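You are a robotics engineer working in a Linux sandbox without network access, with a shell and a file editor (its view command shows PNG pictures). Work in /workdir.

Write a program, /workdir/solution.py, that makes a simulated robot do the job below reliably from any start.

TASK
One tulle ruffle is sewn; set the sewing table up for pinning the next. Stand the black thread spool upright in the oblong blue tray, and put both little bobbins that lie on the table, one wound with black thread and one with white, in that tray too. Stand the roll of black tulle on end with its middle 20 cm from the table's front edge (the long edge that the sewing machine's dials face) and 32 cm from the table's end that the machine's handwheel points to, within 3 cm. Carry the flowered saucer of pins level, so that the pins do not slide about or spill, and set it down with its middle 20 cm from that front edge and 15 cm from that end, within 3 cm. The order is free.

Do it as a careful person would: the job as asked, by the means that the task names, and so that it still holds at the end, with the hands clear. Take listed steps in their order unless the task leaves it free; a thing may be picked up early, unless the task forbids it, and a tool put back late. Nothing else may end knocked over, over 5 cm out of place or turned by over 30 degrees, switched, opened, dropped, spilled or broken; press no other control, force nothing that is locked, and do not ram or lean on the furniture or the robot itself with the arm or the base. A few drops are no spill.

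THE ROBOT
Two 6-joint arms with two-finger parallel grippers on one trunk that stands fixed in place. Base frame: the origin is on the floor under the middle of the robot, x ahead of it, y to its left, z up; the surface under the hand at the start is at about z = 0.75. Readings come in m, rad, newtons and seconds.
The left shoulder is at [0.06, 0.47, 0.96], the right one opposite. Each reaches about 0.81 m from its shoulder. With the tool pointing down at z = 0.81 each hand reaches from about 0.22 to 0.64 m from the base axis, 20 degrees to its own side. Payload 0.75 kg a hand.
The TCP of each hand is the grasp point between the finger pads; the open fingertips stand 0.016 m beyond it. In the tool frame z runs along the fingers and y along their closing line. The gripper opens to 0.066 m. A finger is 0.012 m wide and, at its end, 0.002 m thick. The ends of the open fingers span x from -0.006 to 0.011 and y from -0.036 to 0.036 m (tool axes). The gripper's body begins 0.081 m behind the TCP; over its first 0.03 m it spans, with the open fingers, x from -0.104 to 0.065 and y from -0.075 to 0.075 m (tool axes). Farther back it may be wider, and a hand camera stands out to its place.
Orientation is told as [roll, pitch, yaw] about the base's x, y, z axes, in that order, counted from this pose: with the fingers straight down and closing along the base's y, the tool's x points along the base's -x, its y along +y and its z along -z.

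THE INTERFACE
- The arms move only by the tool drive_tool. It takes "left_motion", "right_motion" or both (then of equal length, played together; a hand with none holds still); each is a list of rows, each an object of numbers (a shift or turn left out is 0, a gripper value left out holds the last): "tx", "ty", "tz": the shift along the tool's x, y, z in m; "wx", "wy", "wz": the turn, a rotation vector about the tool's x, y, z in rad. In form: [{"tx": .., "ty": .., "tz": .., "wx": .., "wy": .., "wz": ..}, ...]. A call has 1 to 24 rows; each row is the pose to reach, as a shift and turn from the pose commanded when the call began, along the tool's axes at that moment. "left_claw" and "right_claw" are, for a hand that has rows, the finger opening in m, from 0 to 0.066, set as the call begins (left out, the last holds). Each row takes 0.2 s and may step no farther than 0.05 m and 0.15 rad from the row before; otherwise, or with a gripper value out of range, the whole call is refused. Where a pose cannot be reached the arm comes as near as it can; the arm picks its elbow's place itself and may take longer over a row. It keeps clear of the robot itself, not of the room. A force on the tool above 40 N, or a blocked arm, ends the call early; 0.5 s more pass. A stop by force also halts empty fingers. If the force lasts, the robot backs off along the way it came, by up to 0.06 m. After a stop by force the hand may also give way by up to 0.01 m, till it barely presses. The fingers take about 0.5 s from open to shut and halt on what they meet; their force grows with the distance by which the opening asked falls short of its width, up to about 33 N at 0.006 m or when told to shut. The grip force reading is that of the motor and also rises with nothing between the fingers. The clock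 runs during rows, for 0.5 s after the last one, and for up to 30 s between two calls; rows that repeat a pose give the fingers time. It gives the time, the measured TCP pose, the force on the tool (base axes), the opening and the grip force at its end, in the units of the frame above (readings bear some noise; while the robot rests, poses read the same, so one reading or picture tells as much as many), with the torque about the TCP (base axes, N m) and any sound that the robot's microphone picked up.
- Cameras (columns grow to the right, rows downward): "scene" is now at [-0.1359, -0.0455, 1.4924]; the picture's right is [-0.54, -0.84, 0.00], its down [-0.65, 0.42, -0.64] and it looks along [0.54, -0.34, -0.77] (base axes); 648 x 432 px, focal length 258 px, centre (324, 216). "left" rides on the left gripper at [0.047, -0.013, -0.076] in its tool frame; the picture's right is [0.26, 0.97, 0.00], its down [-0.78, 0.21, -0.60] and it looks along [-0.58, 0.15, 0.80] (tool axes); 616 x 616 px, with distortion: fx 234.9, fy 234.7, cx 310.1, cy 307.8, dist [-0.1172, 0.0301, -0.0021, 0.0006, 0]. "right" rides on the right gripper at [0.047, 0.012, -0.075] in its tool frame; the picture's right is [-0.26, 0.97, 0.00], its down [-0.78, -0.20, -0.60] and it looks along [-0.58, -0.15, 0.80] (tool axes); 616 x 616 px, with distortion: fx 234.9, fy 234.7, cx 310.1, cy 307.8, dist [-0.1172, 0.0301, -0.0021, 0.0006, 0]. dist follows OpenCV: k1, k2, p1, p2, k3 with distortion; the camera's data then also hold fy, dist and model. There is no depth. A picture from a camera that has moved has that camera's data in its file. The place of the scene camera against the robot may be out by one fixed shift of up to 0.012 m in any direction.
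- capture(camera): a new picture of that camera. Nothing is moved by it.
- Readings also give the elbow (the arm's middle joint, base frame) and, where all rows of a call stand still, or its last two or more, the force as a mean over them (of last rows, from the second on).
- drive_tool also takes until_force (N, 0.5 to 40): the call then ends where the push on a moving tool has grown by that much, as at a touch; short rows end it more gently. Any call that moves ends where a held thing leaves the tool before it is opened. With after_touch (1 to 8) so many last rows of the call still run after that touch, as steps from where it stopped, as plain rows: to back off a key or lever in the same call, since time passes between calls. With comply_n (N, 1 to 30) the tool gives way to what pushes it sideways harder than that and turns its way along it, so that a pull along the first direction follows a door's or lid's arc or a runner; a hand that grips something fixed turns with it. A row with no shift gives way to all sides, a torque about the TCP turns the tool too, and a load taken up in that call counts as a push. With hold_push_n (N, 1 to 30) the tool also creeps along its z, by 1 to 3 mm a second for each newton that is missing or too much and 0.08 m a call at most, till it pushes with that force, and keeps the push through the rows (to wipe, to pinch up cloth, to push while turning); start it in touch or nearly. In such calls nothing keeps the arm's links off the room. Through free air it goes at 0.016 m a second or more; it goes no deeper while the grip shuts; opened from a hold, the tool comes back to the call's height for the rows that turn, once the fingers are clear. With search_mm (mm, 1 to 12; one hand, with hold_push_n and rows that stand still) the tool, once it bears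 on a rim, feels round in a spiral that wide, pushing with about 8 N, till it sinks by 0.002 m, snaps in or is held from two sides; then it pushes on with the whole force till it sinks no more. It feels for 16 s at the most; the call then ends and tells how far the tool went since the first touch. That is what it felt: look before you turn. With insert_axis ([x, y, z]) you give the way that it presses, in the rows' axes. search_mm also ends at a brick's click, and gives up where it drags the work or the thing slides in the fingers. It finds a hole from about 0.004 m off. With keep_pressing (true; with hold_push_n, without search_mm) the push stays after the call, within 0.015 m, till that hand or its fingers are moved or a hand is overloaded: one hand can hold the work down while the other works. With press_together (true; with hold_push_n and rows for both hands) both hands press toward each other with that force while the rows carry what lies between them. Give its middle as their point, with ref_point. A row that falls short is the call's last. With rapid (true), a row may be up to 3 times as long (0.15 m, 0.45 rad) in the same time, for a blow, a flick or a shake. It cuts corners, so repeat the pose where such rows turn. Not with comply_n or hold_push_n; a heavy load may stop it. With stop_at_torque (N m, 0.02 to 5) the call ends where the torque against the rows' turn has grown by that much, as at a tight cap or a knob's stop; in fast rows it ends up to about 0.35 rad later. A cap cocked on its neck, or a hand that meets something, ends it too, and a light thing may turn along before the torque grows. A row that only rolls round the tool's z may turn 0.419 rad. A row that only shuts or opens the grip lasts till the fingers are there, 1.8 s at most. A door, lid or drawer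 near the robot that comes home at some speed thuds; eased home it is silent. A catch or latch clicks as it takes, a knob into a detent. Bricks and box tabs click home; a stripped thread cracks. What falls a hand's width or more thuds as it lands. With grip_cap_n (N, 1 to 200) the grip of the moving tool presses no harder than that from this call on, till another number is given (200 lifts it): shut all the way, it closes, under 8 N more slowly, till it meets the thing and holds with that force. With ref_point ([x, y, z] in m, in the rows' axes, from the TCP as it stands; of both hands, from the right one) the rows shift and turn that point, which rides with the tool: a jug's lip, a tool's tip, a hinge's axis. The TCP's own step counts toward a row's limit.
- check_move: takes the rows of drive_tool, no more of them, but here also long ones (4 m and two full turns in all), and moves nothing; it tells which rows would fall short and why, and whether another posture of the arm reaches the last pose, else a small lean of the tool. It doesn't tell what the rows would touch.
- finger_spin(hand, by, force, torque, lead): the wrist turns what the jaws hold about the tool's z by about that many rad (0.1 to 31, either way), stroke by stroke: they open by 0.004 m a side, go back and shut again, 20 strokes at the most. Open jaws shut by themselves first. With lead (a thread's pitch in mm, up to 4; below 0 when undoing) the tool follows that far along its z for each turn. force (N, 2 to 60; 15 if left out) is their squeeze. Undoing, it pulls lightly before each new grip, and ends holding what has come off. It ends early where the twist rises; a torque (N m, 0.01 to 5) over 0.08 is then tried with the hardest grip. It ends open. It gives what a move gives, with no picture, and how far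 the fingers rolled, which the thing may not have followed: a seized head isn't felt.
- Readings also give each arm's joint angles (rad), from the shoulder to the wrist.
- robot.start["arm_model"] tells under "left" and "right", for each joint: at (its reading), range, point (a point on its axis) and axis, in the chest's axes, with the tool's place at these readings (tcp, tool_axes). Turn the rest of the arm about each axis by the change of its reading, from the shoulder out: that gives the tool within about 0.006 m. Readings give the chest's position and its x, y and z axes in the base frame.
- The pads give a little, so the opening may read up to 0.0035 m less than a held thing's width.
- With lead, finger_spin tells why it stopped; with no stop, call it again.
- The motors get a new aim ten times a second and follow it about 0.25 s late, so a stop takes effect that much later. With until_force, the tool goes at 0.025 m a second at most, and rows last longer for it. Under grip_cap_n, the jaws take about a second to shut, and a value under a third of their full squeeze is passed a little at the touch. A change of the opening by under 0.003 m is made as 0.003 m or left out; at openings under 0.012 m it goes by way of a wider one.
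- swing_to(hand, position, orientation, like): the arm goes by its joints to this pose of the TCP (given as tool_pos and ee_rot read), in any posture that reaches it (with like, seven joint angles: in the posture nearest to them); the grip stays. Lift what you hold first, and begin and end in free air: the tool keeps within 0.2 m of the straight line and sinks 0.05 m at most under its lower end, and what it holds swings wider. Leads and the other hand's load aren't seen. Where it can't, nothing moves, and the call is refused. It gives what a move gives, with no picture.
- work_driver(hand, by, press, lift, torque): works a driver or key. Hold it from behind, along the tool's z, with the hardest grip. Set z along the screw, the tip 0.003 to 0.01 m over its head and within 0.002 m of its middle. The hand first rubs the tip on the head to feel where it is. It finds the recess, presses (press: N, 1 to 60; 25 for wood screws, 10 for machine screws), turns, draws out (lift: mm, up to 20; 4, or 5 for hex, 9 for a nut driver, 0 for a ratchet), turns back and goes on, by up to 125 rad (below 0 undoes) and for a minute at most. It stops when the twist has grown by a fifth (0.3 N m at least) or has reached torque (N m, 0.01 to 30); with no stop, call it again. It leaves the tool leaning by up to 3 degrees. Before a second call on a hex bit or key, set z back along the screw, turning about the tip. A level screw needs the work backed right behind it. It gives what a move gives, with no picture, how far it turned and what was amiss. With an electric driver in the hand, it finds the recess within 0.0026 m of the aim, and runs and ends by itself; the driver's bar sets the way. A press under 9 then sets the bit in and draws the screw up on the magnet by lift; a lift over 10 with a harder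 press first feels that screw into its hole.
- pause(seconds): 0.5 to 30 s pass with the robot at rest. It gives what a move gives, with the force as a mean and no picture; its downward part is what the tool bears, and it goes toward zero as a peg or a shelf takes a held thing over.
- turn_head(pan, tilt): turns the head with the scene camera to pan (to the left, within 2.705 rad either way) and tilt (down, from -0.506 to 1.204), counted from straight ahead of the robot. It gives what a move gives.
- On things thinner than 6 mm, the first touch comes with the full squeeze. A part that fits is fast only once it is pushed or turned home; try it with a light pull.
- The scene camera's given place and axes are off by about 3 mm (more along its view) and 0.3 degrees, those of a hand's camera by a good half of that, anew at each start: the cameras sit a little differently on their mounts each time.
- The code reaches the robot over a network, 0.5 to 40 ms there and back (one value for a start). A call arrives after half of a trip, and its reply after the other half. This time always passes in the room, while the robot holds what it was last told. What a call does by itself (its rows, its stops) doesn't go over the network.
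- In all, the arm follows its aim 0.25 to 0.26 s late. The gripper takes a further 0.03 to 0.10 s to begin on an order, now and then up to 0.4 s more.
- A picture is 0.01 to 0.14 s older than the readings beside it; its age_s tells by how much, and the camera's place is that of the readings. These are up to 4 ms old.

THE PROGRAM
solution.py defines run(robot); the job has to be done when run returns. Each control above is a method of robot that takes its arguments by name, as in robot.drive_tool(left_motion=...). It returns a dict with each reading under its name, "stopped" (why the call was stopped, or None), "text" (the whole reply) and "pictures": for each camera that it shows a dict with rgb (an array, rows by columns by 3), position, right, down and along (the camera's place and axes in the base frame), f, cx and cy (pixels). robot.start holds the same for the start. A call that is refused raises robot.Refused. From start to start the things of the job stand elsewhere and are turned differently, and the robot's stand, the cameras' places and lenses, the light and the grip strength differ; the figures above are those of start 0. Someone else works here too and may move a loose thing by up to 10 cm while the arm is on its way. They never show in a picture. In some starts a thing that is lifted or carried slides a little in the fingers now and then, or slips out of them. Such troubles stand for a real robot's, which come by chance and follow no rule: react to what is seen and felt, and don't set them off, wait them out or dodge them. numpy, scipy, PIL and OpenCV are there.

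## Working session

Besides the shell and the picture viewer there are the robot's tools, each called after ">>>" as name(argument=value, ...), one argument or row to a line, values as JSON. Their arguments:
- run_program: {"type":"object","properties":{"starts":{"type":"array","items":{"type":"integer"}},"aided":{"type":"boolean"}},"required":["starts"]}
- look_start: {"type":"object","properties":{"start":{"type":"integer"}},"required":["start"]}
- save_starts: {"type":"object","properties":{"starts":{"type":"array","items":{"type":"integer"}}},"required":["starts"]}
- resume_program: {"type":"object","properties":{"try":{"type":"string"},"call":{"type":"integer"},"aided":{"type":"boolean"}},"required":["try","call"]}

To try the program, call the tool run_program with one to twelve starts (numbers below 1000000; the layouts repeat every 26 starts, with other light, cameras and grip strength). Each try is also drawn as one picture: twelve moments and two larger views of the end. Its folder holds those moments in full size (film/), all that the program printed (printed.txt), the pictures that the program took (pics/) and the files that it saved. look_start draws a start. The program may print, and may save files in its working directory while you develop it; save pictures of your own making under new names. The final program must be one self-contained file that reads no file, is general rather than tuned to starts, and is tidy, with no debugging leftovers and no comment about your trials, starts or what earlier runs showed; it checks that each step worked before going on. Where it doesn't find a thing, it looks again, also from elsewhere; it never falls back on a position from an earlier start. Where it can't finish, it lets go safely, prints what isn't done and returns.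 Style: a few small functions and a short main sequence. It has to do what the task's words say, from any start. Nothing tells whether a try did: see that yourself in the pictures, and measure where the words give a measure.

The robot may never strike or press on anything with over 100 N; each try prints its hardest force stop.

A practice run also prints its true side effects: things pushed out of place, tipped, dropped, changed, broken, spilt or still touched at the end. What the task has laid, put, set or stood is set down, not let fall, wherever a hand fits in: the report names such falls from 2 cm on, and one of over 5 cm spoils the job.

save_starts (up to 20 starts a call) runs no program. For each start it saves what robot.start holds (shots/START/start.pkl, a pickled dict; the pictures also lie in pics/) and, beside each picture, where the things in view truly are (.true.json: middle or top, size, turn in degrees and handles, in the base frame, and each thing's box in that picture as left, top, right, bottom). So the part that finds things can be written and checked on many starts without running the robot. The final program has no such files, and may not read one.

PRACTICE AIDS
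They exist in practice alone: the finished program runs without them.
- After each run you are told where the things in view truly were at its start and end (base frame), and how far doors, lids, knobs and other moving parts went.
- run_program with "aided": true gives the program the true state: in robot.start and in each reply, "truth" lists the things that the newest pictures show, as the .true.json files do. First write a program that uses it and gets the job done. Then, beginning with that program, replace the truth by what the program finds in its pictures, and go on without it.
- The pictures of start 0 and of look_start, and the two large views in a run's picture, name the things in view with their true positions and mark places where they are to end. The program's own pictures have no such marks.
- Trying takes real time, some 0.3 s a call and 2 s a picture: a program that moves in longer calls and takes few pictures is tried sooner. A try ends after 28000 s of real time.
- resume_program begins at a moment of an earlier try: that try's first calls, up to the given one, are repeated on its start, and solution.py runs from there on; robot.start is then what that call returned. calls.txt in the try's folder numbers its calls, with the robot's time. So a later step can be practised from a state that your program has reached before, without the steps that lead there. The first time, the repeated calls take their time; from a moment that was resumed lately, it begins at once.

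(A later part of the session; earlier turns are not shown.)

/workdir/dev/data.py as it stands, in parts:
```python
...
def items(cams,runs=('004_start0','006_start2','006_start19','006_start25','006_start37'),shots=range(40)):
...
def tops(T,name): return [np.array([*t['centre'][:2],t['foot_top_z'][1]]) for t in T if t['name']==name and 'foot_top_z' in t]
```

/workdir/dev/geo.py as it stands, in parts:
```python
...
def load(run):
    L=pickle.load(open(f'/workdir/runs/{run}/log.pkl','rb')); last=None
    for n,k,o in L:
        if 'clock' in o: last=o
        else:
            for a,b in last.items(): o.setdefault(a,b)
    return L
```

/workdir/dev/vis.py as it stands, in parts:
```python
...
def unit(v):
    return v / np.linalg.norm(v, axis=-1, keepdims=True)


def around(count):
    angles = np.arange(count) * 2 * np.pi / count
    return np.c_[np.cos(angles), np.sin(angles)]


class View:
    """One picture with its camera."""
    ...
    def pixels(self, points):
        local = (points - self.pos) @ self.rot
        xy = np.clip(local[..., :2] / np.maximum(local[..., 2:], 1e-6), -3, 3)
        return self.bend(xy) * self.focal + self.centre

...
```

```bash
cd /workdir; ls; ls dev runs; cat dev/base.py dev/kin.py
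```

```text
dev
mont.py
pics
runs
shots
solution.py
start0
summ.py
v
dev:
a1.py
a2.py
a3.py
a4.py
a5.py
a6.py
base.py
data.py
e1.py
e2.py
e3.py
e4.py
e5.py
e6.py
fric.pkl
geo.py
kin.py
t1.pkl
t1.py
vis.py

runs:
003_start0
004_start0
005_start0
006_start19
006_start2
006_start25
006_start37
007_start0
008_start0
009_start16
009_start3
import math, pickle, time
import numpy as np, cv2
from scipy.spatial.transform import Rotation as Rot
R0=np.diag([-1.,1.,-1.])
def rot_of(rpy): return Rot.from_euler('xyz',rpy).as_matrix()@R0
def rpy_of(R): return Rot.from_matrix(R@R0).as_euler('xyz')
def tool_rot(heading,lean,spin=0.):
    return Rot.from_euler('z',heading).as_matrix()@Rot.from_euler('y',-lean).as_matrix()@R0@Rot.from_euler('z',spin).as_matrix()
LOG=[]; VERB=True
class Rec:
    def __init__(s,robot):
        s.r=robot; s.start=robot.start; s.Refused=robot.Refused; LOG.append(('start',{},robot.start))
    def __getattr__(s,n):
        f=getattr(s.r,n)
        def g(**k):
            o=f(**k); LOG.append((n,k,o)); return o
        return g
def dump():
    pickle.dump(LOG,open('log.pkl','wb'))
import numpy as np
from scipy.spatial.transform import Rotation as Rot
J=[0,1,3,4,5,6]
class Kin:
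    def __init__(s,start,side):
        m=start['arm_model'][side]; c=np.array(start['chest position'])
        s.at=np.array(m['at'])[J]; s.rng=np.array(m['range'])[J]; s.pt=np.array(m['point'])[J]+c; s.ax=np.array(m['axis'])[J]; s.ax/=np.linalg.norm(s.ax,axis=1)[:,None]
        s.tcp=np.array(m['tcp'])+c; u,_,v=np.linalg.svd(np.array(m['tool_axes']).T); s.R=u@v
    def fk(s,q):
        R=np.eye(3); t=np.zeros(3); A=[];P=[]
        for a,p,d in zip(s.ax,s.pt,q-s.at):
            A.append(R@a); P.append(R@p+t)
            M=Rot.from_rotvec(a*d).as_matrix(); t=t+R@(p-M@p); R=R@M
        p=R@s.tcp+t; A=np.array(A);P=np.array(P)
        return p,R@s.R,np.r_[np.cross(A,p-P).T,A.T],P
    def ik(s,p,R,q):
        q=np.array(q,float)
        for i in range(60):
            p1,R1,Jm,_=s.fk(q); e=np.r_[p-p1,Rot.from_matrix(R@R1.T).as_rotvec()]
            if np.abs(e).max()<1e-6: return q
            d=np.linalg.solve(Jm.T@Jm+1e-6*np.eye(6),Jm.T@e); q+=d*min(1,0.3/np.abs(d).max())
        return None
class Arm:
    def __init__(s,robot,side):
        s.robot=robot; s.side=side; s.read(robot.start); s.cp=s.p.copy(); s.cR=s.R.copy(); s.K=Kin(robot.start,side)
    def read(s,o):
        s.o=o; s.p=np.array(o[s.side+'_tool_pos']); s.R=rot_of(o[s.side+'_ee_rot']); s.f=np.array(o[s.side+'_wrist_force']); s.w=o[s.side+'_gripper_width']; s.q=np.array(o[s.side+'_joint angles'])
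    def move(s,p,R=None,step=0.04,turn=0.12,claw=None,hold=0,**kw):
        p=np.array(p,float); R=s.cR if R is None else R
        q=s.q[J]; w=Rot.from_matrix(s.cR.T@R).as_rotvec()
        for t in np.linspace(0,1,12):
            q=s.K.ik(s.cp+(p-s.cp)*t,s.cR@Rot.from_rotvec(w*t).as_matrix(),q)
            if q is None or (q<s.K.rng[:,0]+0.02).any() or (q>s.K.rng[:,1]-0.02).any():
                print('UNREACHABLE',p,t,q); return None
        while True:
            d=s.cR.T@(p-s.cp); w=Rot.from_matrix(s.cR.T@R).as_rotvec()
            n=max(1,math.ceil(max(np.linalg.norm(d)/step,np.linalg.norm(w)/turn)))
            m=min(n,24-hold)
            rows=[dict(zip(('tx','ty','tz','wx','wy','wz'),map(float,np.r_[d,w]*(i+1)/n))) for i in range(m)]
            if m==n: rows+=[rows[-1]]*hold
            a={s.side+'_motion':rows}
            if claw is not None: a[s.side+'_claw']=claw
            o=s.robot.drive_tool(**a,**kw); s.read(o)
            s.cp=s.cp+s.cR@d*m/n; s.cR=s.cR@Rot.from_rotvec(w*m/n).as_matrix()
            if VERB: print(s.side,'t',o['clock'],'cmd',np.round(s.cp,4),'err mm',np.round((s.p-s.cp)*1e3,1),'deg',np.round(np.degrees(Rot.from_matrix(s.R@s.cR.T).as_rotvec()),1),'F',s.f,'w',s.w,o[s.side+'_finger_force'],o['stopped'])
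            if o['stopped'] or 'out of reach' in o['text']:
                print('RESYNC',[l for l in o['text'].split('\n') if 'reach' in l or 'stop' in l]); s.cp=s.p.copy(); s.cR=s.R.copy(); return o
            if m==n: return o
    def swing(s,p,R,**kw):
        o=s.robot.swing_to(hand=s.side,position=list(map(float,p)),orientation=list(map(float,rpy_of(R))),**kw); s.read(o)
        s.cp=np.array(p,float); s.cR=R
        print(s.side,'swing t',o['clock'],'cmd',np.round(s.cp,4),'err mm',np.round((s.p-s.cp)*1e3,1),'deg',np.round(np.degrees(Rot.from_matrix(s.R@s.cR.T).as_rotvec()),1),'F',s.f,o['stopped'])
        return o
    def heading(s,p): return math.atan2(p[1]-(0.47 if s.side=='left' else -0.47),p[0]-0.06)
def truth(o,name):
    return [t for t in o['truth'] if t['name']==name and 'centre' in t]
D=math.radians
def settle(a,p,R=None,n=4,tol=0.0015,**kw):
    p=np.array(p,float); R=a.cR if R is None else R
    a.move(p,R,**kw)
    for i in range(n):
        e=p-a.p
        if np.linalg.norm(e)<tol: break
        a.move(a.cp+e,R@a.R.T@a.cR)
import numpy as np
from scipy.spatial.transform import Rotation as Rot
J=[0,1,3,4,5,6]
class Kin:
    def __init__(s,start,side):
        m=start['arm_model'][side]; c=np.array(start['chest position'])
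        s.at=np.array(m['at'])[J]; s.rng=np.array(m['range'])[J]; s.pt=np.array(m['point'])[J]+c; s.ax=np.array(m['axis'])[J]; s.ax/=np.linalg.norm(s.ax,axis=1)[:,None]
        s.tcp=np.array(m['tcp'])+c; u,_,v=np.linalg.svd(np.array(m['tool_axes']).T); s.R=u@v
    def fk(s,q):
        R=np.eye(3); t=np.zeros(3); A=[];P=[]
        for a,p,d in zip(s.ax,s.pt,q-s.at):
            A.append(R@a); P.append(R@p+t)
            M=Rot.from_rotvec(a*d).as_matrix(); t=t+R@(p-M@p); R=R@M
        p=R@s.tcp+t; A=np.array(A);P=np.array(P)
        return p,R@s.R,np.r_[np.cross(A,p-P).T,A.T],P
    def ik(s,p,R,q):
        q=np.array(q,float)
        for i in range(60):
            p1,R1,Jm,_=s.fk(q); e=np.r_[p-p1,Rot.from_matrix(R@R1.T).as_rotvec()]
            if np.abs(e).max()<1e-6: return q
            d=np.linalg.solve(Jm.T@Jm+1e-6*np.eye(6),Jm.T@e); q+=d*min(1,0.3/np.abs(d).max())
        return None
```

```bash
cd /workdir; cat dev/vis.py dev/t1.py dev/data.py dev/geo.py; cat mont.py
```

```text
import math
import cv2
import numpy as np
from scipy.optimize import least_squares, minimize
from scipy.spatial.transform import Rotation

TABLE_Z = 0.75
UP = np.array([0.0, 0.0, 1.0])


def unit(v):
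    return v / np.linalg.norm(v, axis=-1, keepdims=True)


def around(count):
    angles = np.arange(count) * 2 * np.pi / count
    return np.c_[np.cos(angles), np.sin(angles)]


class View:
    """One picture with its camera."""

    def __init__(self, picture):
        self.rgb = picture["rgb"].astype(np.float32)
        self.pos = np.array(picture["position"], float)
        axes = np.c_[picture["right"], picture["down"], picture["along"]]
        self.rot = Rotation.from_matrix(axes).as_matrix()
        self.focal = np.array([picture["f"], picture.get("fy", picture["f"])])
        self.centre = np.array([picture["cx"], picture["cy"]])
        self.dist = np.array(picture.get("dist", np.zeros(5)), float)

    def bend(self, xy):
        k1, k2, p1, p2, k3 = self.dist
        x, y = xy[..., 0], xy[..., 1]
        r2 = x * x + y * y
        gain = 1 + r2 * (k1 + r2 * (k2 + r2 * k3))
        return np.stack([x * gain + 2 * p1 * x * y + p2 * (r2 + 2 * x * x),
                         y * gain + p1 * (r2 + 2 * y * y) + 2 * p2 * x * y], -1)

    def pixels(self, points):
        local = (points - self.pos) @ self.rot
        xy = np.clip(local[..., :2] / np.maximum(local[..., 2:], 1e-6), -3, 3)
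        return self.bend(xy) * self.focal + self.centre

    def colours(self, points):
        """Colours at an array of points of the room; NaN outside the picture."""
        uv = self.pixels(points).astype(np.float32)
        return cv2.remap(self.rgb, uv, None, cv2.INTER_LINEAR, borderValue=(np.nan,) * 3)

    def onto(self, points, z):
        """Slide points along their lines of sight to height z."""
        rays = points - self.pos
        return self.pos + rays * (z - self.pos[2]) / rays[..., 2:]


def plane(low, high, z, step):
    x, y = np.meshgrid(np.arange(low[0], high[0], step), np.arange(low[1], high[1], step), indexing="ij")
    return np.stack([x, y, np.full_like(x, z)], -1)


def warmth(rgb):
    return (rgb[..., 0] - rgb[..., 2]) / (rgb.sum(-1) + 30)


def neighbours(image, radius, count=12):
    """For each pixel, the values on a circle round it (first axis)."""
    pad = int(radius) + 2
    wide = np.pad(image, [(pad, pad), (pad, pad)] + [(0, 0)] * (image.ndim - 2), mode="edge")
    rows, cols = image.shape[:2]
    return np.stack([wide[i:i + rows, j:j + cols] for i, j in np.rint(around(count) * radius).astype(int) + pad])


def peaks(score, grid, least, spacing, most=12):
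    score = np.nan_to_num(score).astype(np.float32)
    top = (score >= cv2.dilate(score, np.ones((spacing, spacing), np.uint8))) & (score > least)
    order = np.argsort(-score[top])[:most]
    return list(zip(grid[top][order], score[top][order]))


def flange_spots(view, low, high, z, radius):
    """Places that look like a pale disc with a dark hole in its middle."""
    grid = plane(low, high, z, radius / 8)
    rgb = cv2.GaussianBlur(view.colours(grid), (0, 0), 0.8)
    pale = rgb.min(-1)
    ring = np.sort(neighbours(pale, 5), 0)
    level = ring[6] + 10
    hole = (ring[0] - pale) / level
    tint = np.abs(neighbours(warmth(rgb), 5).mean(0))
    return peaks(hole * (tint < 0.13) * (level > 45), grid, 0.1, 7)


def circle_points(centre, normal, radius, flat):
    u = unit(np.cross([0.0, 1.0, 0.01], normal))
    return centre + (flat @ np.array([u, np.cross(normal, u)])) * radius


def fit_circle(view, edge, centre, normal, radius, sway):
    """The circle of known radius that the lines of sight to the edge points graze.

    The normal may sway about that much (rad) from the one given.
    Returns centre, normal and each point's miss in pixels."""
    rays = unit(edge - view.pos)
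    u = unit(np.cross([0.0, 1.0, 0.01], normal))
    v = np.cross(normal, u)

    def misses(x):
        n = unit(normal + x[3] * u + x[4] * v)
        hits = view.pos + rays * ((x[:3] - view.pos) @ n / (rays @ n))[:, None]
        out = unit(hits - x[:3])
        across = unit(np.cross(rays, np.cross(n, out)))
        return np.sum((hits - x[:3] - out * radius) * across, 1) / np.linalg.norm(hits - view.pos, axis=1) * view.focal[0] * np.sign(np.sum(out * across, 1))

    x = least_squares(lambda x: np.r_[misses(x), x[3:] / sway * 0.3], np.r_[centre, 0, 0], loss="cauchy", f_scale=0.4,
                      x_scale=[0.001, 0.001, 0.001, 0.03, 0.03], max_nfev=30).x
    return x[:3], unit(normal + x[3] * u + x[4] * v), misses(x)


def first_edges(view, centre, normal, radius, start, stop, count=36):
    """Going out from a pale face, the first clear change of colour on each spoke."""
    radii = np.linspace(start, stop, 60) * radius
    spokes = np.stack([circle_points(centre, normal, r, around(count)) for r in radii], 1)
    rgb = view.colours(spokes)
    face = np.median(rgb[:, :4], 1, keepdims=True)
    change = np.nan_to_num(np.linalg.norm(rgb - face, axis=2) / np.linalg.norm(face, axis=2))
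    slope = np.gradient(cv2.GaussianBlur(change, (0, 1), 2.0), axis=1)
    points = []
    for spoke, c, s in zip(spokes, change, slope):
        i = int(np.argmax(c > max(0.1, 0.35 * c.max())))
        if i == 0:
            continue
        while i < 58 and s[i + 1] > s[i]:
            i += 1
        while i > 1 and s[i - 1] > s[i]:
            i -= 1
        span = np.flatnonzero((np.abs(np.arange(60) - i) < 8) & (s > 0.7 * s[i]))
        if s[i] > 0 and i < 57:
            points.append(np.average(spoke[span], 0, s[span] - 0.7 * s[i]))
    return np.array(points).reshape(-1, 3)


SMALL = {"bobbin": (0.0102, 0.012), "spool": (0.0135, 0.055)}


def measure_flange(view, spot, radius):
    """Centre of the disc round a spot, were its radius as given; None if there is no clean disc."""
    centre, normal = spot, UP
    for start, stop in ((0.55, 2.0), (0.6, 1.4)):
        edge = first_edges(view, centre, normal, radius, start, stop)
        if len(edge) < 20:
            return None
        if stop > 1.5:
            centre = view.pos + (centre - view.pos) * radius / np.median(np.linalg.norm(edge - spot, axis=1))
        centre, normal, miss = fit_circle(view, edge, centre, UP, radius, 0.1)
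    size = radius / np.linalg.norm(centre - view.pos) * view.focal[0]
    good = np.sum(np.abs(miss) < 0.35 + 0.025 * size) / 36
    off = np.linalg.norm(view.onto(spot, centre[2]) - centre) / radius
    return centre, normal, good, off


def find_small(view, low, high):
    found = []
    for kind, (radius, height) in SMALL.items():
        for spot, score in flange_spots(view, low, high, TABLE_Z + height, radius):
            m = measure_flange(view, spot, radius)
            if m is None:
                continue
            centre, normal, good, off = m
            ratio = (view.pos[2] - centre[2]) / (view.pos[2] - spot[2])
            found.append(dict(kind=kind, top=centre, spot=spot, score=score, good=good, off=off, ratio=ratio, normal=normal))
    return found
from data import *; from vis import *; import time
np.set_printoptions(precision=2,suppress=True,linewidth=180)
R=[]; t0=time.time(); n=0
for name,pic,T,o,cn in items(sys.argv[1].split(',')):
    v=View(pic); F=find_small(v,(0.15,-0.4),(0.6,0.42)); n+=1
    G=[('bobbin',p) for p in tops(T,'wound bobbin')]+[('spool',p) for p in tops(T,'thread spool')]
    for f in F:
        a=[(np.degrees(np.arccos(unit(p-v.pos)@unit(f['spot']-v.pos))),k,p) for k,p in G]; a.sort(key=lambda x:x[0])
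        f.update(name=name,ang=a[0][0],true=a[0][1],range=np.linalg.norm(f['top']-v.pos)/np.linalg.norm(a[0][2]-v.pos),uv=v.pixels(f['spot']),dist=np.linalg.norm(f['spot']-v.pos)); R.append(f)
print(n,(time.time()-t0)/n)
pickle.dump(R,open('dev/t1.pkl','wb'))
for lab,S in (('true',[f for f in R if f['ang']<7 and f['true']==f['kind']]),('otherkind',[f for f in R if f['ang']<7 and f['true']!=f['kind']]),('false',[f for f in R if f['ang']>=7])):
    print(lab,len(S))
    if S:
      for k in ('score','good','off','ratio','range'): print('   ',k,np.percentile([f[k] for f in S],[0,2,10,50,90,98,100]))
import sys,json,glob,pickle; sys.path[:0]=['/workdir','/workdir/dev']
from geo import load
import numpy as np
def items(cams,runs=('004_start0','006_start2','006_start19','006_start25','006_start37'),shots=range(40)):
    for s in shots:
        d=pickle.load(open(f'/workdir/shots/{s}/start.pkl','rb'))
        T={}
        for cn in ('left','right','scene'):
            for t in json.load(open(f'/workdir/shots/{s}/pics/000_{cn}.true.json'))['things']: T[(t['name'],tuple(t.get('centre',t.get('top',[]))))]=t
        for cn in cams: yield f's{s}{cn[0]}',d['pictures'][cn],list(T.values()),d,cn
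    for r in runs:
        for i,(n,k,o) in enumerate(load(r)):
            if n=='capture' and k['camera'] in cams: yield f'{r}:{i}',o['pictures'][k['camera']],o.get('truth'),o,k['camera']
def tops(T,name): return [np.array([*t['centre'][:2],t['foot_top_z'][1]]) for t in T if t['name']==name and 'foot_top_z' in t]
import numpy as np, cv2, pickle
from scipy.spatial.transform import Rotation as Rot
class Cam:
    def __init__(s,p):
        s.rgb=p['rgb']; s.p=np.array(p['position'],float)
        R=np.c_[p['right'],p['down'],p['along']]; u,_,v=np.linalg.svd(R); s.R=u@v
        s.K=np.array([[p['f'],0,p['cx']],[0,p.get('fy',p['f']),p['cy']],[0,0,1.]]); s.dist=np.array(p.get('dist',np.zeros(5)),float)
    def proj(s,X):
        Y=(np.atleast_2d(X)-s.p)@s.R
        return cv2.projectPoints(Y,np.zeros(3),np.zeros(3),s.K,s.dist)[0].reshape(-1,2)
    def rays(s,uv):
        n=cv2.undistortPointsIter(np.array(uv,float).reshape(-1,1,2),s.K,s.dist,None,None,(3,40,1e-6)).reshape(-1,2)
        return np.c_[n,np.ones(len(n))]@s.R.T
    def on(s,uv,z):
        r=s.rays(uv); return s.p+r*((z-s.p[2])/r[:,2])[:,None]
def circ(c,r,n=60):
    a=np.linspace(0,2*np.pi,n); return np.array(c)+np.c_[r*np.cos(a),r*np.sin(a),0*a]
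def overlay(cam,truth):
    im=cv2.cvtColor(cam.rgb,cv2.COLOR_RGB2BGR).copy()
    def pl(X):
        Y=(X-cam.p)@cam.R
        if (Y[:,2]<0.02).any() or (np.abs(Y[:,:2]/Y[:,2:]).max()>2.5): return
        cv2.polylines(im,[(cam.proj(X)*16).astype(np.int32)],False,(0,255,0),1,cv2.LINE_AA,4)
    for t in truth:
        if 'foot_top_z' not in t: continue
        c=[*t['centre'][:2],t['foot_top_z'][1]]
        if t['name']=='bobbin tray':
            a=np.radians(t['yaw']); M=np.array([[np.cos(a),-np.sin(a),0],[np.sin(a),np.cos(a),0],[0,0,1]])
            pl(c+np.array([[1,1,0],[1,-1,0],[-1,-1,0],[-1,1,0],[1,1,0]])*[.035,.055,0]@M.T)
        else: pl(circ(c,0.021 if t['name']=='tulle roll' else t['size'][0]/2))
    return im
def load(run):
    L=pickle.load(open(f'/workdir/runs/{run}/log.pkl','rb')); last=None
    for n,k,o in L:
        if 'clock' in o: last=o
        else:
            for a,b in last.items(): o.setdefault(a,b)
    return L
import cv2,sys,numpy as np
def mont(files,out,cols,scale=1.0,labels=None):
    ims=[cv2.imread(f) if isinstance(f,str) else f for f in files]
    ims=[cv2.resize(i,None,fx=scale,fy=scale,interpolation=cv2.INTER_AREA if scale<1 else cv2.INTER_CUBIC) for i in ims]
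    h=max(i.shape[0] for i in ims);w=max(i.shape[1] for i in ims)
    rows=(len(ims)+cols-1)//cols
    M=np.zeros((rows*h,cols*w,3),np.uint8)
    for k,i in enumerate(ims):
        i=i.copy()
        if labels: cv2.putText(i,str(labels[k]),(4,16),0,0.5,(0,255,255),1)
        M[k//cols*h:k//cols*h+i.shape[0],k%cols*w:k%cols*w+i.shape[1]]=i
    cv2.imwrite(out,M)
if __name__=='__main__':
    mont(sys.argv[4:],sys.argv[1],int(sys.argv[2]),float(sys.argv[3]),[f.split('/')[-1] if 'shots' not in f else f for f in sys.argv[4:]])
```

View /workdir/start0/pics/000_scene.png

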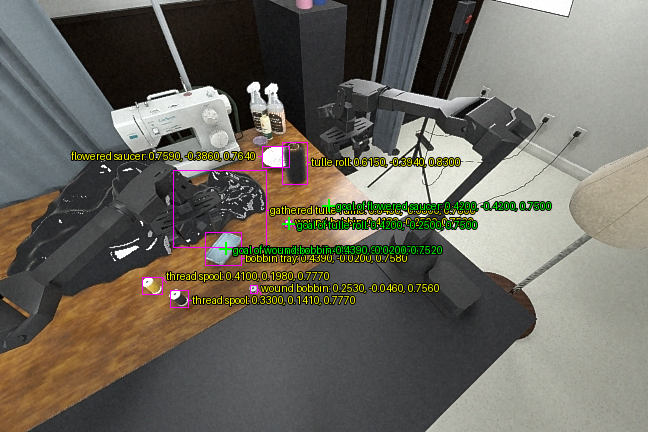

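```bash
cd /workdir; cat dev/e3.py; echo ------; cat dev/e5.py; python3 - <<'E'
import json
d=json.load(open('shots/5/pics/000_scene.true.json'))
for t in d['things']: print(t)
E
```

```text
VERB=False
def run(robot):
    robot=Rec(robot)
    try: main(robot)
    finally: dump()
def main(robot):
    L=Arm(robot,'left');Rr=Arm(robot,'right')
    rng=np.random.default_rng(int(abs(robot.start['right_tool_pos'][1])*1e4))
    o=robot.start
    strip=[t for t in o['truth'] if 'strip' in t['name']][0]['top']; fx,ey=strip[0]-0.14,strip[1]-0.818
    L.move([0.25,0.55,1.02],tool_rot(D(20),0)); Rr.move([0.25,-0.58,1.02],tool_rot(D(-20),0))
    robot.turn_head(pan=-0.1,tilt=0.85); o=robot.capture(camera='scene')
    def shot(a,p,R):
        if a.move(p,R) is not None: return robot.capture(camera=a.side)
    for i in range(10):
        p=[rng.uniform(0.28,0.42),rng.uniform(0.02,0.25),rng.uniform(0.86,1.0)]
        shot(L,p,tool_rot(L.heading(p)+rng.uniform(-0.6,0.6),rng.uniform(-0.15,0.4)))
    L.move([0.3,0.3,1.02],tool_rot(D(-20),0));L.move([0.25,0.55,1.02],tool_rot(D(20),0))
    for i in range(10):
        p=[rng.uniform(0.28,0.40),rng.uniform(-0.4,0.05) if i else -0.4,rng.uniform(0.95,1.03)]
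        shot(Rr,p,tool_rot(Rr.heading(p)+rng.uniform(-0.6,0.6),rng.uniform(-0.15,0.3)))
    Rr.move([0.3,-0.3,1.02],tool_rot(D(20),0))
    shot(Rr,[0.30,ey+0.03,0.96],tool_rot(0,D(-25)))
    shot(Rr,[0.30,ey+0.03,0.86],tool_rot(0,D(-25)))
    shot(Rr,[0.30,ey+0.03,0.96],tool_rot(D(90),D(0)))
    Rr.move([0.3,-0.3,1.02],tool_rot(D(20),0))
    roll=np.array(truth(o,'tulle roll')[0]['centre']); h=Rr.heading(roll)
    shot(Rr,[roll[0]-0.03,roll[1],1.0],tool_rot(h,D(12)))
    shot(Rr,[roll[0],roll[1],0.96],tool_rot(h,D(12)))
    shot(Rr,[roll[0]+0.07,roll[1],1.02],tool_rot(h,D(30)))
    robot.capture(camera='scene')
------
PITCH=38
def run(robot):
    print([k for k in robot.start])
    if 'arm_model' not in robot.start: robot.start['arm_model']=pickle.load(open('/workdir/shots/0/start.pkl','rb'))['arm_model']
    robot=Rec(robot)
    try: main(robot)
    finally: dump()
def main(robot):
    global VERB
    L=Arm(robot,'left');Rr=Arm(robot,'right')
    Rr.swing([0.5,-0.42,0.98],tool_rot(D(20),D(25),D(30)))
    robot.turn_head(pan=-0.4,tilt=0.8)
    def tr(cam='right'):
        o=robot.capture(camera=cam)
        print('   >>',[(t['centre'],t['tilt'],t['foot_top_z']) for t in truth(o,'flowered saucer')],'tcp',Rr.p,'pitch',np.round(np.degrees(np.arcsin(-Rr.R[2,2])),1),Rr.w,Rr.f); return o
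    c=np.array(truth(tr('scene'),'flowered saucer')[0]['centre'])
    hd=D(45); R=tool_rot(hd,D(90-PITCH),D(90)); u=np.array([np.cos(hd),np.sin(hd),0])
    rim=np.r_[c[:2],0.776]-u*0.073
    VERB=False
    Rr.move(rim-R[:,2]*0.08+[0,0,0.04],R,claw=0.024)
    c=np.array(truth(tr(),'flowered saucer')[0]['centre']);rim=np.r_[c[:2],0.776]-u*0.073
    settle(Rr,rim-R[:,2]*0.04,R); tr()
    for s in (-0.02,-0.008,0.002):
        off=Rr.cp-Rr.p
        Rr.move(rim+R[:,2]*s+off,step=0.005); tr()
    Rr.move(Rr.cp,claw=0.0,hold=7,grip_cap_n=10); tr()
    Rr.move(Rr.cp,claw=0.0,hold=5,grip_cap_n=200); tr()
    for i in range(5):
        Rr.move(Rr.cp+[0,0,0.012],step=0.003); tr()
    tr('scene')
    g=np.array([0.42,-0.42,Rr.cp[2]]); hd=D(75); u=np.array([np.cos(hd),np.sin(hd),0]); R2=Rot.from_euler('z',D(30)).as_matrix()@Rr.cR
    p0=Rr.cp.copy(); p1=g-u*0.071; Ra=Rr.cR
    for t in (0.33,0.66,1):
        Rr.move(p0+(p1-p0)*t,Rot.from_euler('z',D(30)*t).as_matrix()@Ra,step=0.01); tr()
    tr('scene')
    for i in range(7):
        Rr.move(Rr.cp-[0,0,0.008],step=0.003); tr()
    Rr.move(Rr.cp,claw=0.02,hold=5); tr()
    Rr.move(Rr.cp-Rr.cR[:,2]*0.06,step=0.005); tr()
    Rr.move(Rr.cp+[0,0,0.12]); tr()
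{'name': 'thread spool', 'centre': [0.435, 0.217, 0.777], 'size': [0.027, 0.027, 0.055], 'yaw': -161.0, 'tilt': 0, 'foot_top_z': [0.75, 0.805], 'box': [246, 226, 258, 244]}
{'name': 'bobbin tray', 'top': [0.322, 0.211, 0.752], 'size': [0.062, 0.102], 'yaw': 7.0}
{'name': 'wound bobbin', 'centre': [0.26, 0.057, 0.756], 'size': [0.02, 0.02, 0.012], 'yaw': -80.0, 'tilt': 0, 'foot_top_z': [0.75, 0.762], 'box': [297, 284, 305, 292]}
{'name': 'wound bobbin', 'centre': [0.277, 0.014, 0.756], 'size': [0.02, 0.02, 0.012], 'yaw': 127.0, 'tilt': 0, 'foot_top_z': [0.75, 0.762], 'box': [312, 278, 320, 286]}
{'name': 'tulle roll', 'centre': [0.54, -0.24, 0.83], 'size': [0.086, 0.084, 0.16], 'yaw': -90.0, 'tilt': 0, 'foot_top_z': [0.75, 0.91], 'box': [376, 173, 408, 220]}
{'name': 'sewing table front strip', 'top': [0.31, 0.398, 0.75], 'size': [1.56, 0.25], 'yaw': -90.0}
{'name': 'flowered saucer', 'centre': [0.7, -0.288, 0.764], 'size': [0.148, 0.148, 0.028], 'yaw': -34.0, 'tilt': 0, 'foot_top_z': [0.75, 0.778], 'box': [375, 171, 410, 191]}
{'name': 'bobbin tray', 'centre': [0.322, 0.211, 0.758], 'size': [0.07, 0.11, 0.016], 'yaw': 7.0, 'tilt': 0, 'foot_top_z': [0.75, 0.766], 'box': [229, 256, 268, 283]}
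{'name': 'gathered tulle ruffle', 'centre': [0.593, 0.07, 0.78], 'corners': [[0.742, 0.169, 0.751], [0.478, 0.273, 0.751], [0.468, -0.055, 0.751], [0.709, -0.072, 0.751]], 'top_z': 0.853, 'own_corners': [[0.547, -0.018, 0.751], [0.554, 0.158, 0.786], [0.554, 0.168, 0.812], [0.546, 0.01, 0.816]], 'lies_open': 0.44, 'box': [238, 168, 347, 233]}
{'name': 'thread spool', 'centre': [0.36, 0.348, 0.777], 'size': [0.027, 0.027, 0.055], 'yaw': -90.0, 'tilt': 0, 'foot_top_z': [0.75, 0.805], 'box': [196, 247, 211, 265]}
```

```bash
cd /workdir; cat > dev/a7.py <<'E'
from data import *; from vis import *
from scipy.spatial.transform import Rotation as Rot
np.set_printoptions(precision=1,suppress=True,linewidth=180)
R0=np.diag([-1.,1.,-1.])
def rot_of(rpy): return Rot.from_euler('xyz',rpy).as_matrix()@R0
Rs=pickle.load(open('dev/t1.pkl','rb'))
for name,pic,T,o,cn in items(['left','right'],shots=[]):
    F=[f for f in Rs if f['name']==name and f['ang']<9 and f['true']==f['kind'] and f['good']>0.85 and f['off']<0.15 and 0.8<f['ratio']<1.2]
    v=View(pic); G=[('bobbin',p) for p in tops(T,'wound bobbin')]+[('spool',p) for p in tops(T,'thread spool')]
    P={}
    for f in F:
        a=sorted([(np.degrees(np.arccos(unit(p-v.pos)@unit(f['spot']-v.pos))),i) for i,(k,p) in enumerate(G) if k==f['kind']])
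        P[a[0][1]]=f['top']
    if len(P)<4: continue
    tcp=np.array(o[cn+'_tool_pos']); R=rot_of(o[cn+'_ee_rot'])
    A=np.array([P[i] for i in P]); B=np.array([G[i][1] for i in P])
    def res(x):
        M=Rot.from_rotvec(x[3:]).as_matrix(); Bi=(B-tcp-x[:3])@M+tcp
        return np.r_[((unit(Bi-v.pos)-unit(A-v.pos))*235).ravel(), (np.linalg.norm(Bi-v.pos,axis=1)*0.985/np.linalg.norm(A-v.pos,axis=1)-1)*15]
    s=least_squares(res,np.zeros(6)); x=s.x
    print(name,cn[0],'dTCP',x[:3]*1e3,'rot base',np.degrees(x[3:]),'tool',np.degrees(R.T@x[3:]),'res %.2f'%np.abs(s.fun).max(),np.round(o[cn+'_joint angles'],1))
E
cd /workdir; PYTHONPATH=dev python3 dev/a7.py
```

```text
Traceback (most recent call last):
  File "/workdir/dev/a7.py", line 1, in <module>
    from data import *; from vis import *
    ^^^^^^^^^^^^^^^^^^
  File "/workdir/dev/data.py", line 2, in <module>
    from geo import load
  File "/workdir/dev/geo.py", line 1, in <module>
    import numpy as np, cv2, pickle
ModuleNotFoundError: No module named 'cv2'
```

```bash
cd /workdir; cat > dev/a8.py <<'E'
import json,numpy as np
for s in range(26):
    T={}
    for ss in (s,s+26):
      if ss<40:
        for cn in ('left','right','scene'):
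            for t in json.load(open(f'/workdir/shots/{ss}/pics/000_{cn}.true.json'))['things']:
                if 'centre' in t or 'strip' in t['name']: T[(t['name'],tuple(np.round(t.get('centre',t.get('top')),2)))]=t
    g=lambda n:[t.get('centre',t.get('top'))[:2] for k,t in T.items() if k[0]==n]
    f=lambda p:'(%.2f,%5.2f L%2d R%2d)'%(p[0],p[1],100*np.hypot(p[0]-.06,p[1]-.47),100*np.hypot(p[0]-.06,p[1]+.47))
    st=g('sewing table front strip')[0]
    sp=[p for p in g('thread spool') if np.hypot(p[0]-st[0]-0.05,p[1]-st[1]+0.05)>0.01]
    print(s,'c(%.2f,%.2f)'%(st[0]-.14,st[1]-.818),'T',*map(f,g('bobbin tray')),'B',*map(f,g('wound bobbin')),'S',*map(f,sp))
E
python3 dev/a8.py
```

```text
0 c(0.22,-0.57) T (0.44,-0.02 L61 R58) B (0.42,-0.25 L80 R42) (0.25,-0.05 L55 R46) S (0.33, 0.14 L42 R66)
1 c(0.22,-0.47) T (0.29, 0.05 L48 R56) B (0.41, 0.12 L49 R68) (0.42, 0.04 L56 R62) S (0.46, 0.17 L49 R75)
2 c(0.12,-0.52) T (0.33, 0.00 L54 R54) B (0.24,-0.02 L52 R48) (0.33,-0.11 L63 R45) S (0.30, 0.09 L44 R61)
3 c(0.17,-0.42) T (0.29, 0.22 L33 R72) B (0.26, 0.02 L48 R53) (0.37,-0.04 L60 R52) S (0.43, 0.19 L46 R75)
4 c(0.17,-0.52) T (0.28, 0.04 L48 R56) B (0.42,-0.20 L76 R44) (0.37, 0.03 L53 R58) S (0.31, 0.19 L37 R70)
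5 c(0.17,-0.42) T (0.32, 0.21 L36 R72) B (0.26, 0.06 L45 R56) (0.28, 0.01 L50 R53) S (0.43, 0.22 L45 R78)
6 c(0.22,-0.57) T (0.43,-0.00 L60 R59) B (0.41,-0.22 L77 R43) (0.25,-0.09 L59 R42) S (0.48, 0.18 L50 R77)
7 c(0.17,-0.47) T (0.37, 0.07 L50 R62) B (0.41, 0.13 L48 R69) (0.23,-0.03 L52 R47) S (0.40, 0.23 L41 R78)
8 c(0.17,-0.47) T (0.37, 0.03 L53 R59) B (0.44,-0.09 L67 R54) (0.26, 0.09 L42 R59) S (0.33, 0.15 L41 R67)
9 c(0.12,-0.47) T (0.26, 0.07 L44 R57) B (0.33, 0.00 L53 R54) (0.23,-0.08 L57 R42) S (0.35, 0.18 L40 R71)
10 c(0.17,-0.47) T (0.25, 0.10 L42 R59) B (0.26,-0.07 L57 R44) (0.39,-0.12 L66 R48) S (0.34, 0.18 L40 R70)
11 c(0.17,-0.42) T (0.38, 0.17 L44 R71) B (0.34,-0.06 L59 R49) (0.25, 0.10 L41 R60) S (0.30, 0.19 L36 R70)
12 c(0.17,-0.47) T (0.27, 0.09 L43 R59) B (0.43,-0.04 L63 R56) (0.37, 0.01 L55 R56) S (0.42, 0.26 L41 R81)
13 c(0.17,-0.42) T (0.36, 0.07 L49 R62) B (0.38,-0.09 L64 R49) (0.24, 0.04 L46 R54) S (0.36, 0.20 L40 R73)
14 c(0.17,-0.47) T (0.27, 0.05 L47 R56) B (0.39,-0.05 L61 R53) (0.44,-0.01 L61 R59) S (0.30, 0.22 L34 R73)
15 c(0.17,-0.47) T (0.27, 0.08 L44 R58) B (0.39,-0.13 L68 R47) (0.31,-0.15 L66 R40) S (0.29, 0.18 L36 R68)
16 c(0.12,-0.47) T (0.34, 0.08 L47 R62) B (0.23, 0.08 L42 R57) (0.30,-0.01 L53 R52) S (0.34, 0.18 L39 R71)
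17 c(0.12,-0.42) T (0.28, 0.16 L38 R66) B (0.31,-0.02 L55 R51) (0.37,-0.08 L63 R49) S (0.26, 0.29 L26 R78)
18 c(0.12,-0.47) T (0.32, 0.13 L42 R65) B (0.24, 0.09 L41 R58) (0.23,-0.02 L51 R48) S (0.24, 0.15 L36 R64)
19 c(0.12,-0.52) T (0.33, 0.03 L51 R56) B (0.38,-0.08 L63 R50) (0.26,-0.18 L67 R35) S (0.27, 0.11 L41 R61)
20 c(0.17,-0.42) T (0.27, 0.15 L38 R65) B (0.33,-0.02 L55 R52) (0.37,-0.02 L58 R54) S (0.36, 0.28 L35 R81)
21 c(0.12,-0.47) T (0.28, 0.06 L46 R57) B (0.29,-0.01 L53 R51) (0.27,-0.08 L58 R44) S (0.28, 0.16 L37 R66)
22 c(0.17,-0.42) T (0.36, 0.14 L44 R67) B (0.43,-0.04 L63 R56) (0.25, 0.10 L41 R60) S (0.40, 0.28 L39 R82)
23 c(0.17,-0.52) T (0.36, 0.04 L52 R58) B (0.35,-0.20 L72 R40) (0.38,-0.04 L59 R53) S (0.43, 0.19 L46 R76)
24 c(0.17,-0.52) T (0.29, 0.03 L49 R54) B (0.35,-0.14 L68 R43) (0.27,-0.14 L64 R38) S (0.39, 0.14 L46 R69)
25 c(0.12,-0.52) T (0.34, 0.04 L51 R58) B (0.23,-0.15 L64 R35) S (0.23, 0.08 L42 R57)
```

```bash
cd /workdir; python3 dev/a7.py
```

```text
006_start2:36 r dTCP [ 4.1 -0.4  3.6] rot base [-0.3  0.1  0.5] tool [-0.   0.3 -0.5] res 0.72 [ 1.2  0.8  0.   0.5  0.   1.7 -0.2]
006_start2:38 r dTCP [2.4 0.7 3.4] rot base [-0.3 -0.4  0.5] tool [ 0.4  0.3 -0.4] res 0.55 [ 1.   0.5  0.   1.1 -0.1  1.7 -0.5]
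006_start19:14 l dTCP [ 99.  -31.2 -39.1] rot base [ 6.7 28.6  1.9] tool [15.1 25.2 -2.2] res 10.55 [ 1.1  0.4  0.   1.2 -0.   1.5  0.3]
006_start37:44 r dTCP [ 5.6  4.9 -3.9] rot base [-1.8 -3.9 -4.2] tool [3.6 1.8 4.4] res 0.35 [ 1.1  0.5  0.   1.2 -0.   1.5 -0.5]
```

```bash
cd /workdir; cat > dev/pnp.py <<'E'
from data import *; from vis import *
from scipy.spatial.transform import Rotation as Rot
import copy
R0=np.diag([-1.,1.,-1.])
def rot_of(rpy): return Rot.from_euler('xyz',rpy).as_matrix()@R0
def shape(t):
    c=np.array(t['centre']); z0,z1=t['foot_top_z']
    if t['name']=='bobbin tray':
        a=np.radians(t['yaw']); M=np.array([[np.cos(a),-np.sin(a)],[np.sin(a),np.cos(a)]]); xy=np.array([[1,1],[1,-1],[-1,-1],[-1,1]])*[.035,.055]@M.T
    else: xy=around(48)*{'wound bobbin':.0102,'thread spool':.0135,'tulle roll':.0425}[t['name']]
    return np.r_[np.c_[xy+c[:2],np.full(len(xy),z0)],np.c_[xy+c[:2],np.full(len(xy),z1)]]
def true_view(pic,T,tcp):
    v=View(pic); W=pic['rgb'].shape[1]
    S=[(shape(t),np.array(t['box'],float)) for t in T if t['name'] in('wound bobbin','thread spool','bobbin tray','tulle roll') and 'box' in t and 'centre' in t and t.get('tilt',0)==0 and min(t['box'])>3 and max(t['box'])<W-3]
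    if len(S)<3: return None
    def mk(x):
        w=copy.copy(v); M=Rot.from_rotvec(x[3:]).as_matrix(); w.rot=M@v.rot; w.pos=M@(v.pos-tcp)+tcp+x[:3]; return w
    def res(x):
        w=mk(x); r=[]
        for P,b in S:
            uv=w.pixels(P); r+=list(np.r_[uv.min(0),uv.max(0)]-b)
        return np.array(r)
    x=least_squares(res,np.zeros(6),loss='soft_l1',x_scale=[.001]*3+[.005]*3).x
    x=least_squares(res,x,loss='cauchy',x_scale=[.001]*3+[.005]*3).x
    return x,mk(x),np.median(np.abs(res(x))),len(S)
if __name__=='__main__':
  np.set_printoptions(precision=1,suppress=True,linewidth=180)
  for name,pic,T,o,cn in items(['left','right'],shots=[],runs=('006_start19','006_start25','006_start37')):
    tcp=np.array(o[cn+'_tool_pos']); R=rot_of(o[cn+'_ee_rot'])
    r=true_view(pic,T,tcp)
    if r is None or r[3]<4: continue
    x=r[0]
    print(name[4:],cn[0],'dTCP',x[:3]*1e3,'rot base',np.degrees(x[3:]),'tool',np.degrees(R.T@x[3:]),'res %.1f'%r[2],r[3],np.round(o[cn+'_joint angles'],1)[[0,1,3,4,5,6]])
E
python3 dev/pnp.py; python3 - <<'E'
import sys; sys.path.insert(0,'dev')
from data import *
for name,pic,T,o,cn in items(['left'],shots=[],runs=('006_start19',)):
    print([(t['name'],t.get('box')) for t in T]); break
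E
```

```text
[('thread spool', None), ('bobbin tray', None), ('wound bobbin', None), ('wound bobbin', None), ('tulle roll', None), ('sewing table front strip', None), ('flowered saucer', None), ('bobbin tray', None), ('thread spool', None), ('gathered tulle ruffle', None), ('glitter tulle skirt', None), ('accessory drawer', None)]
```

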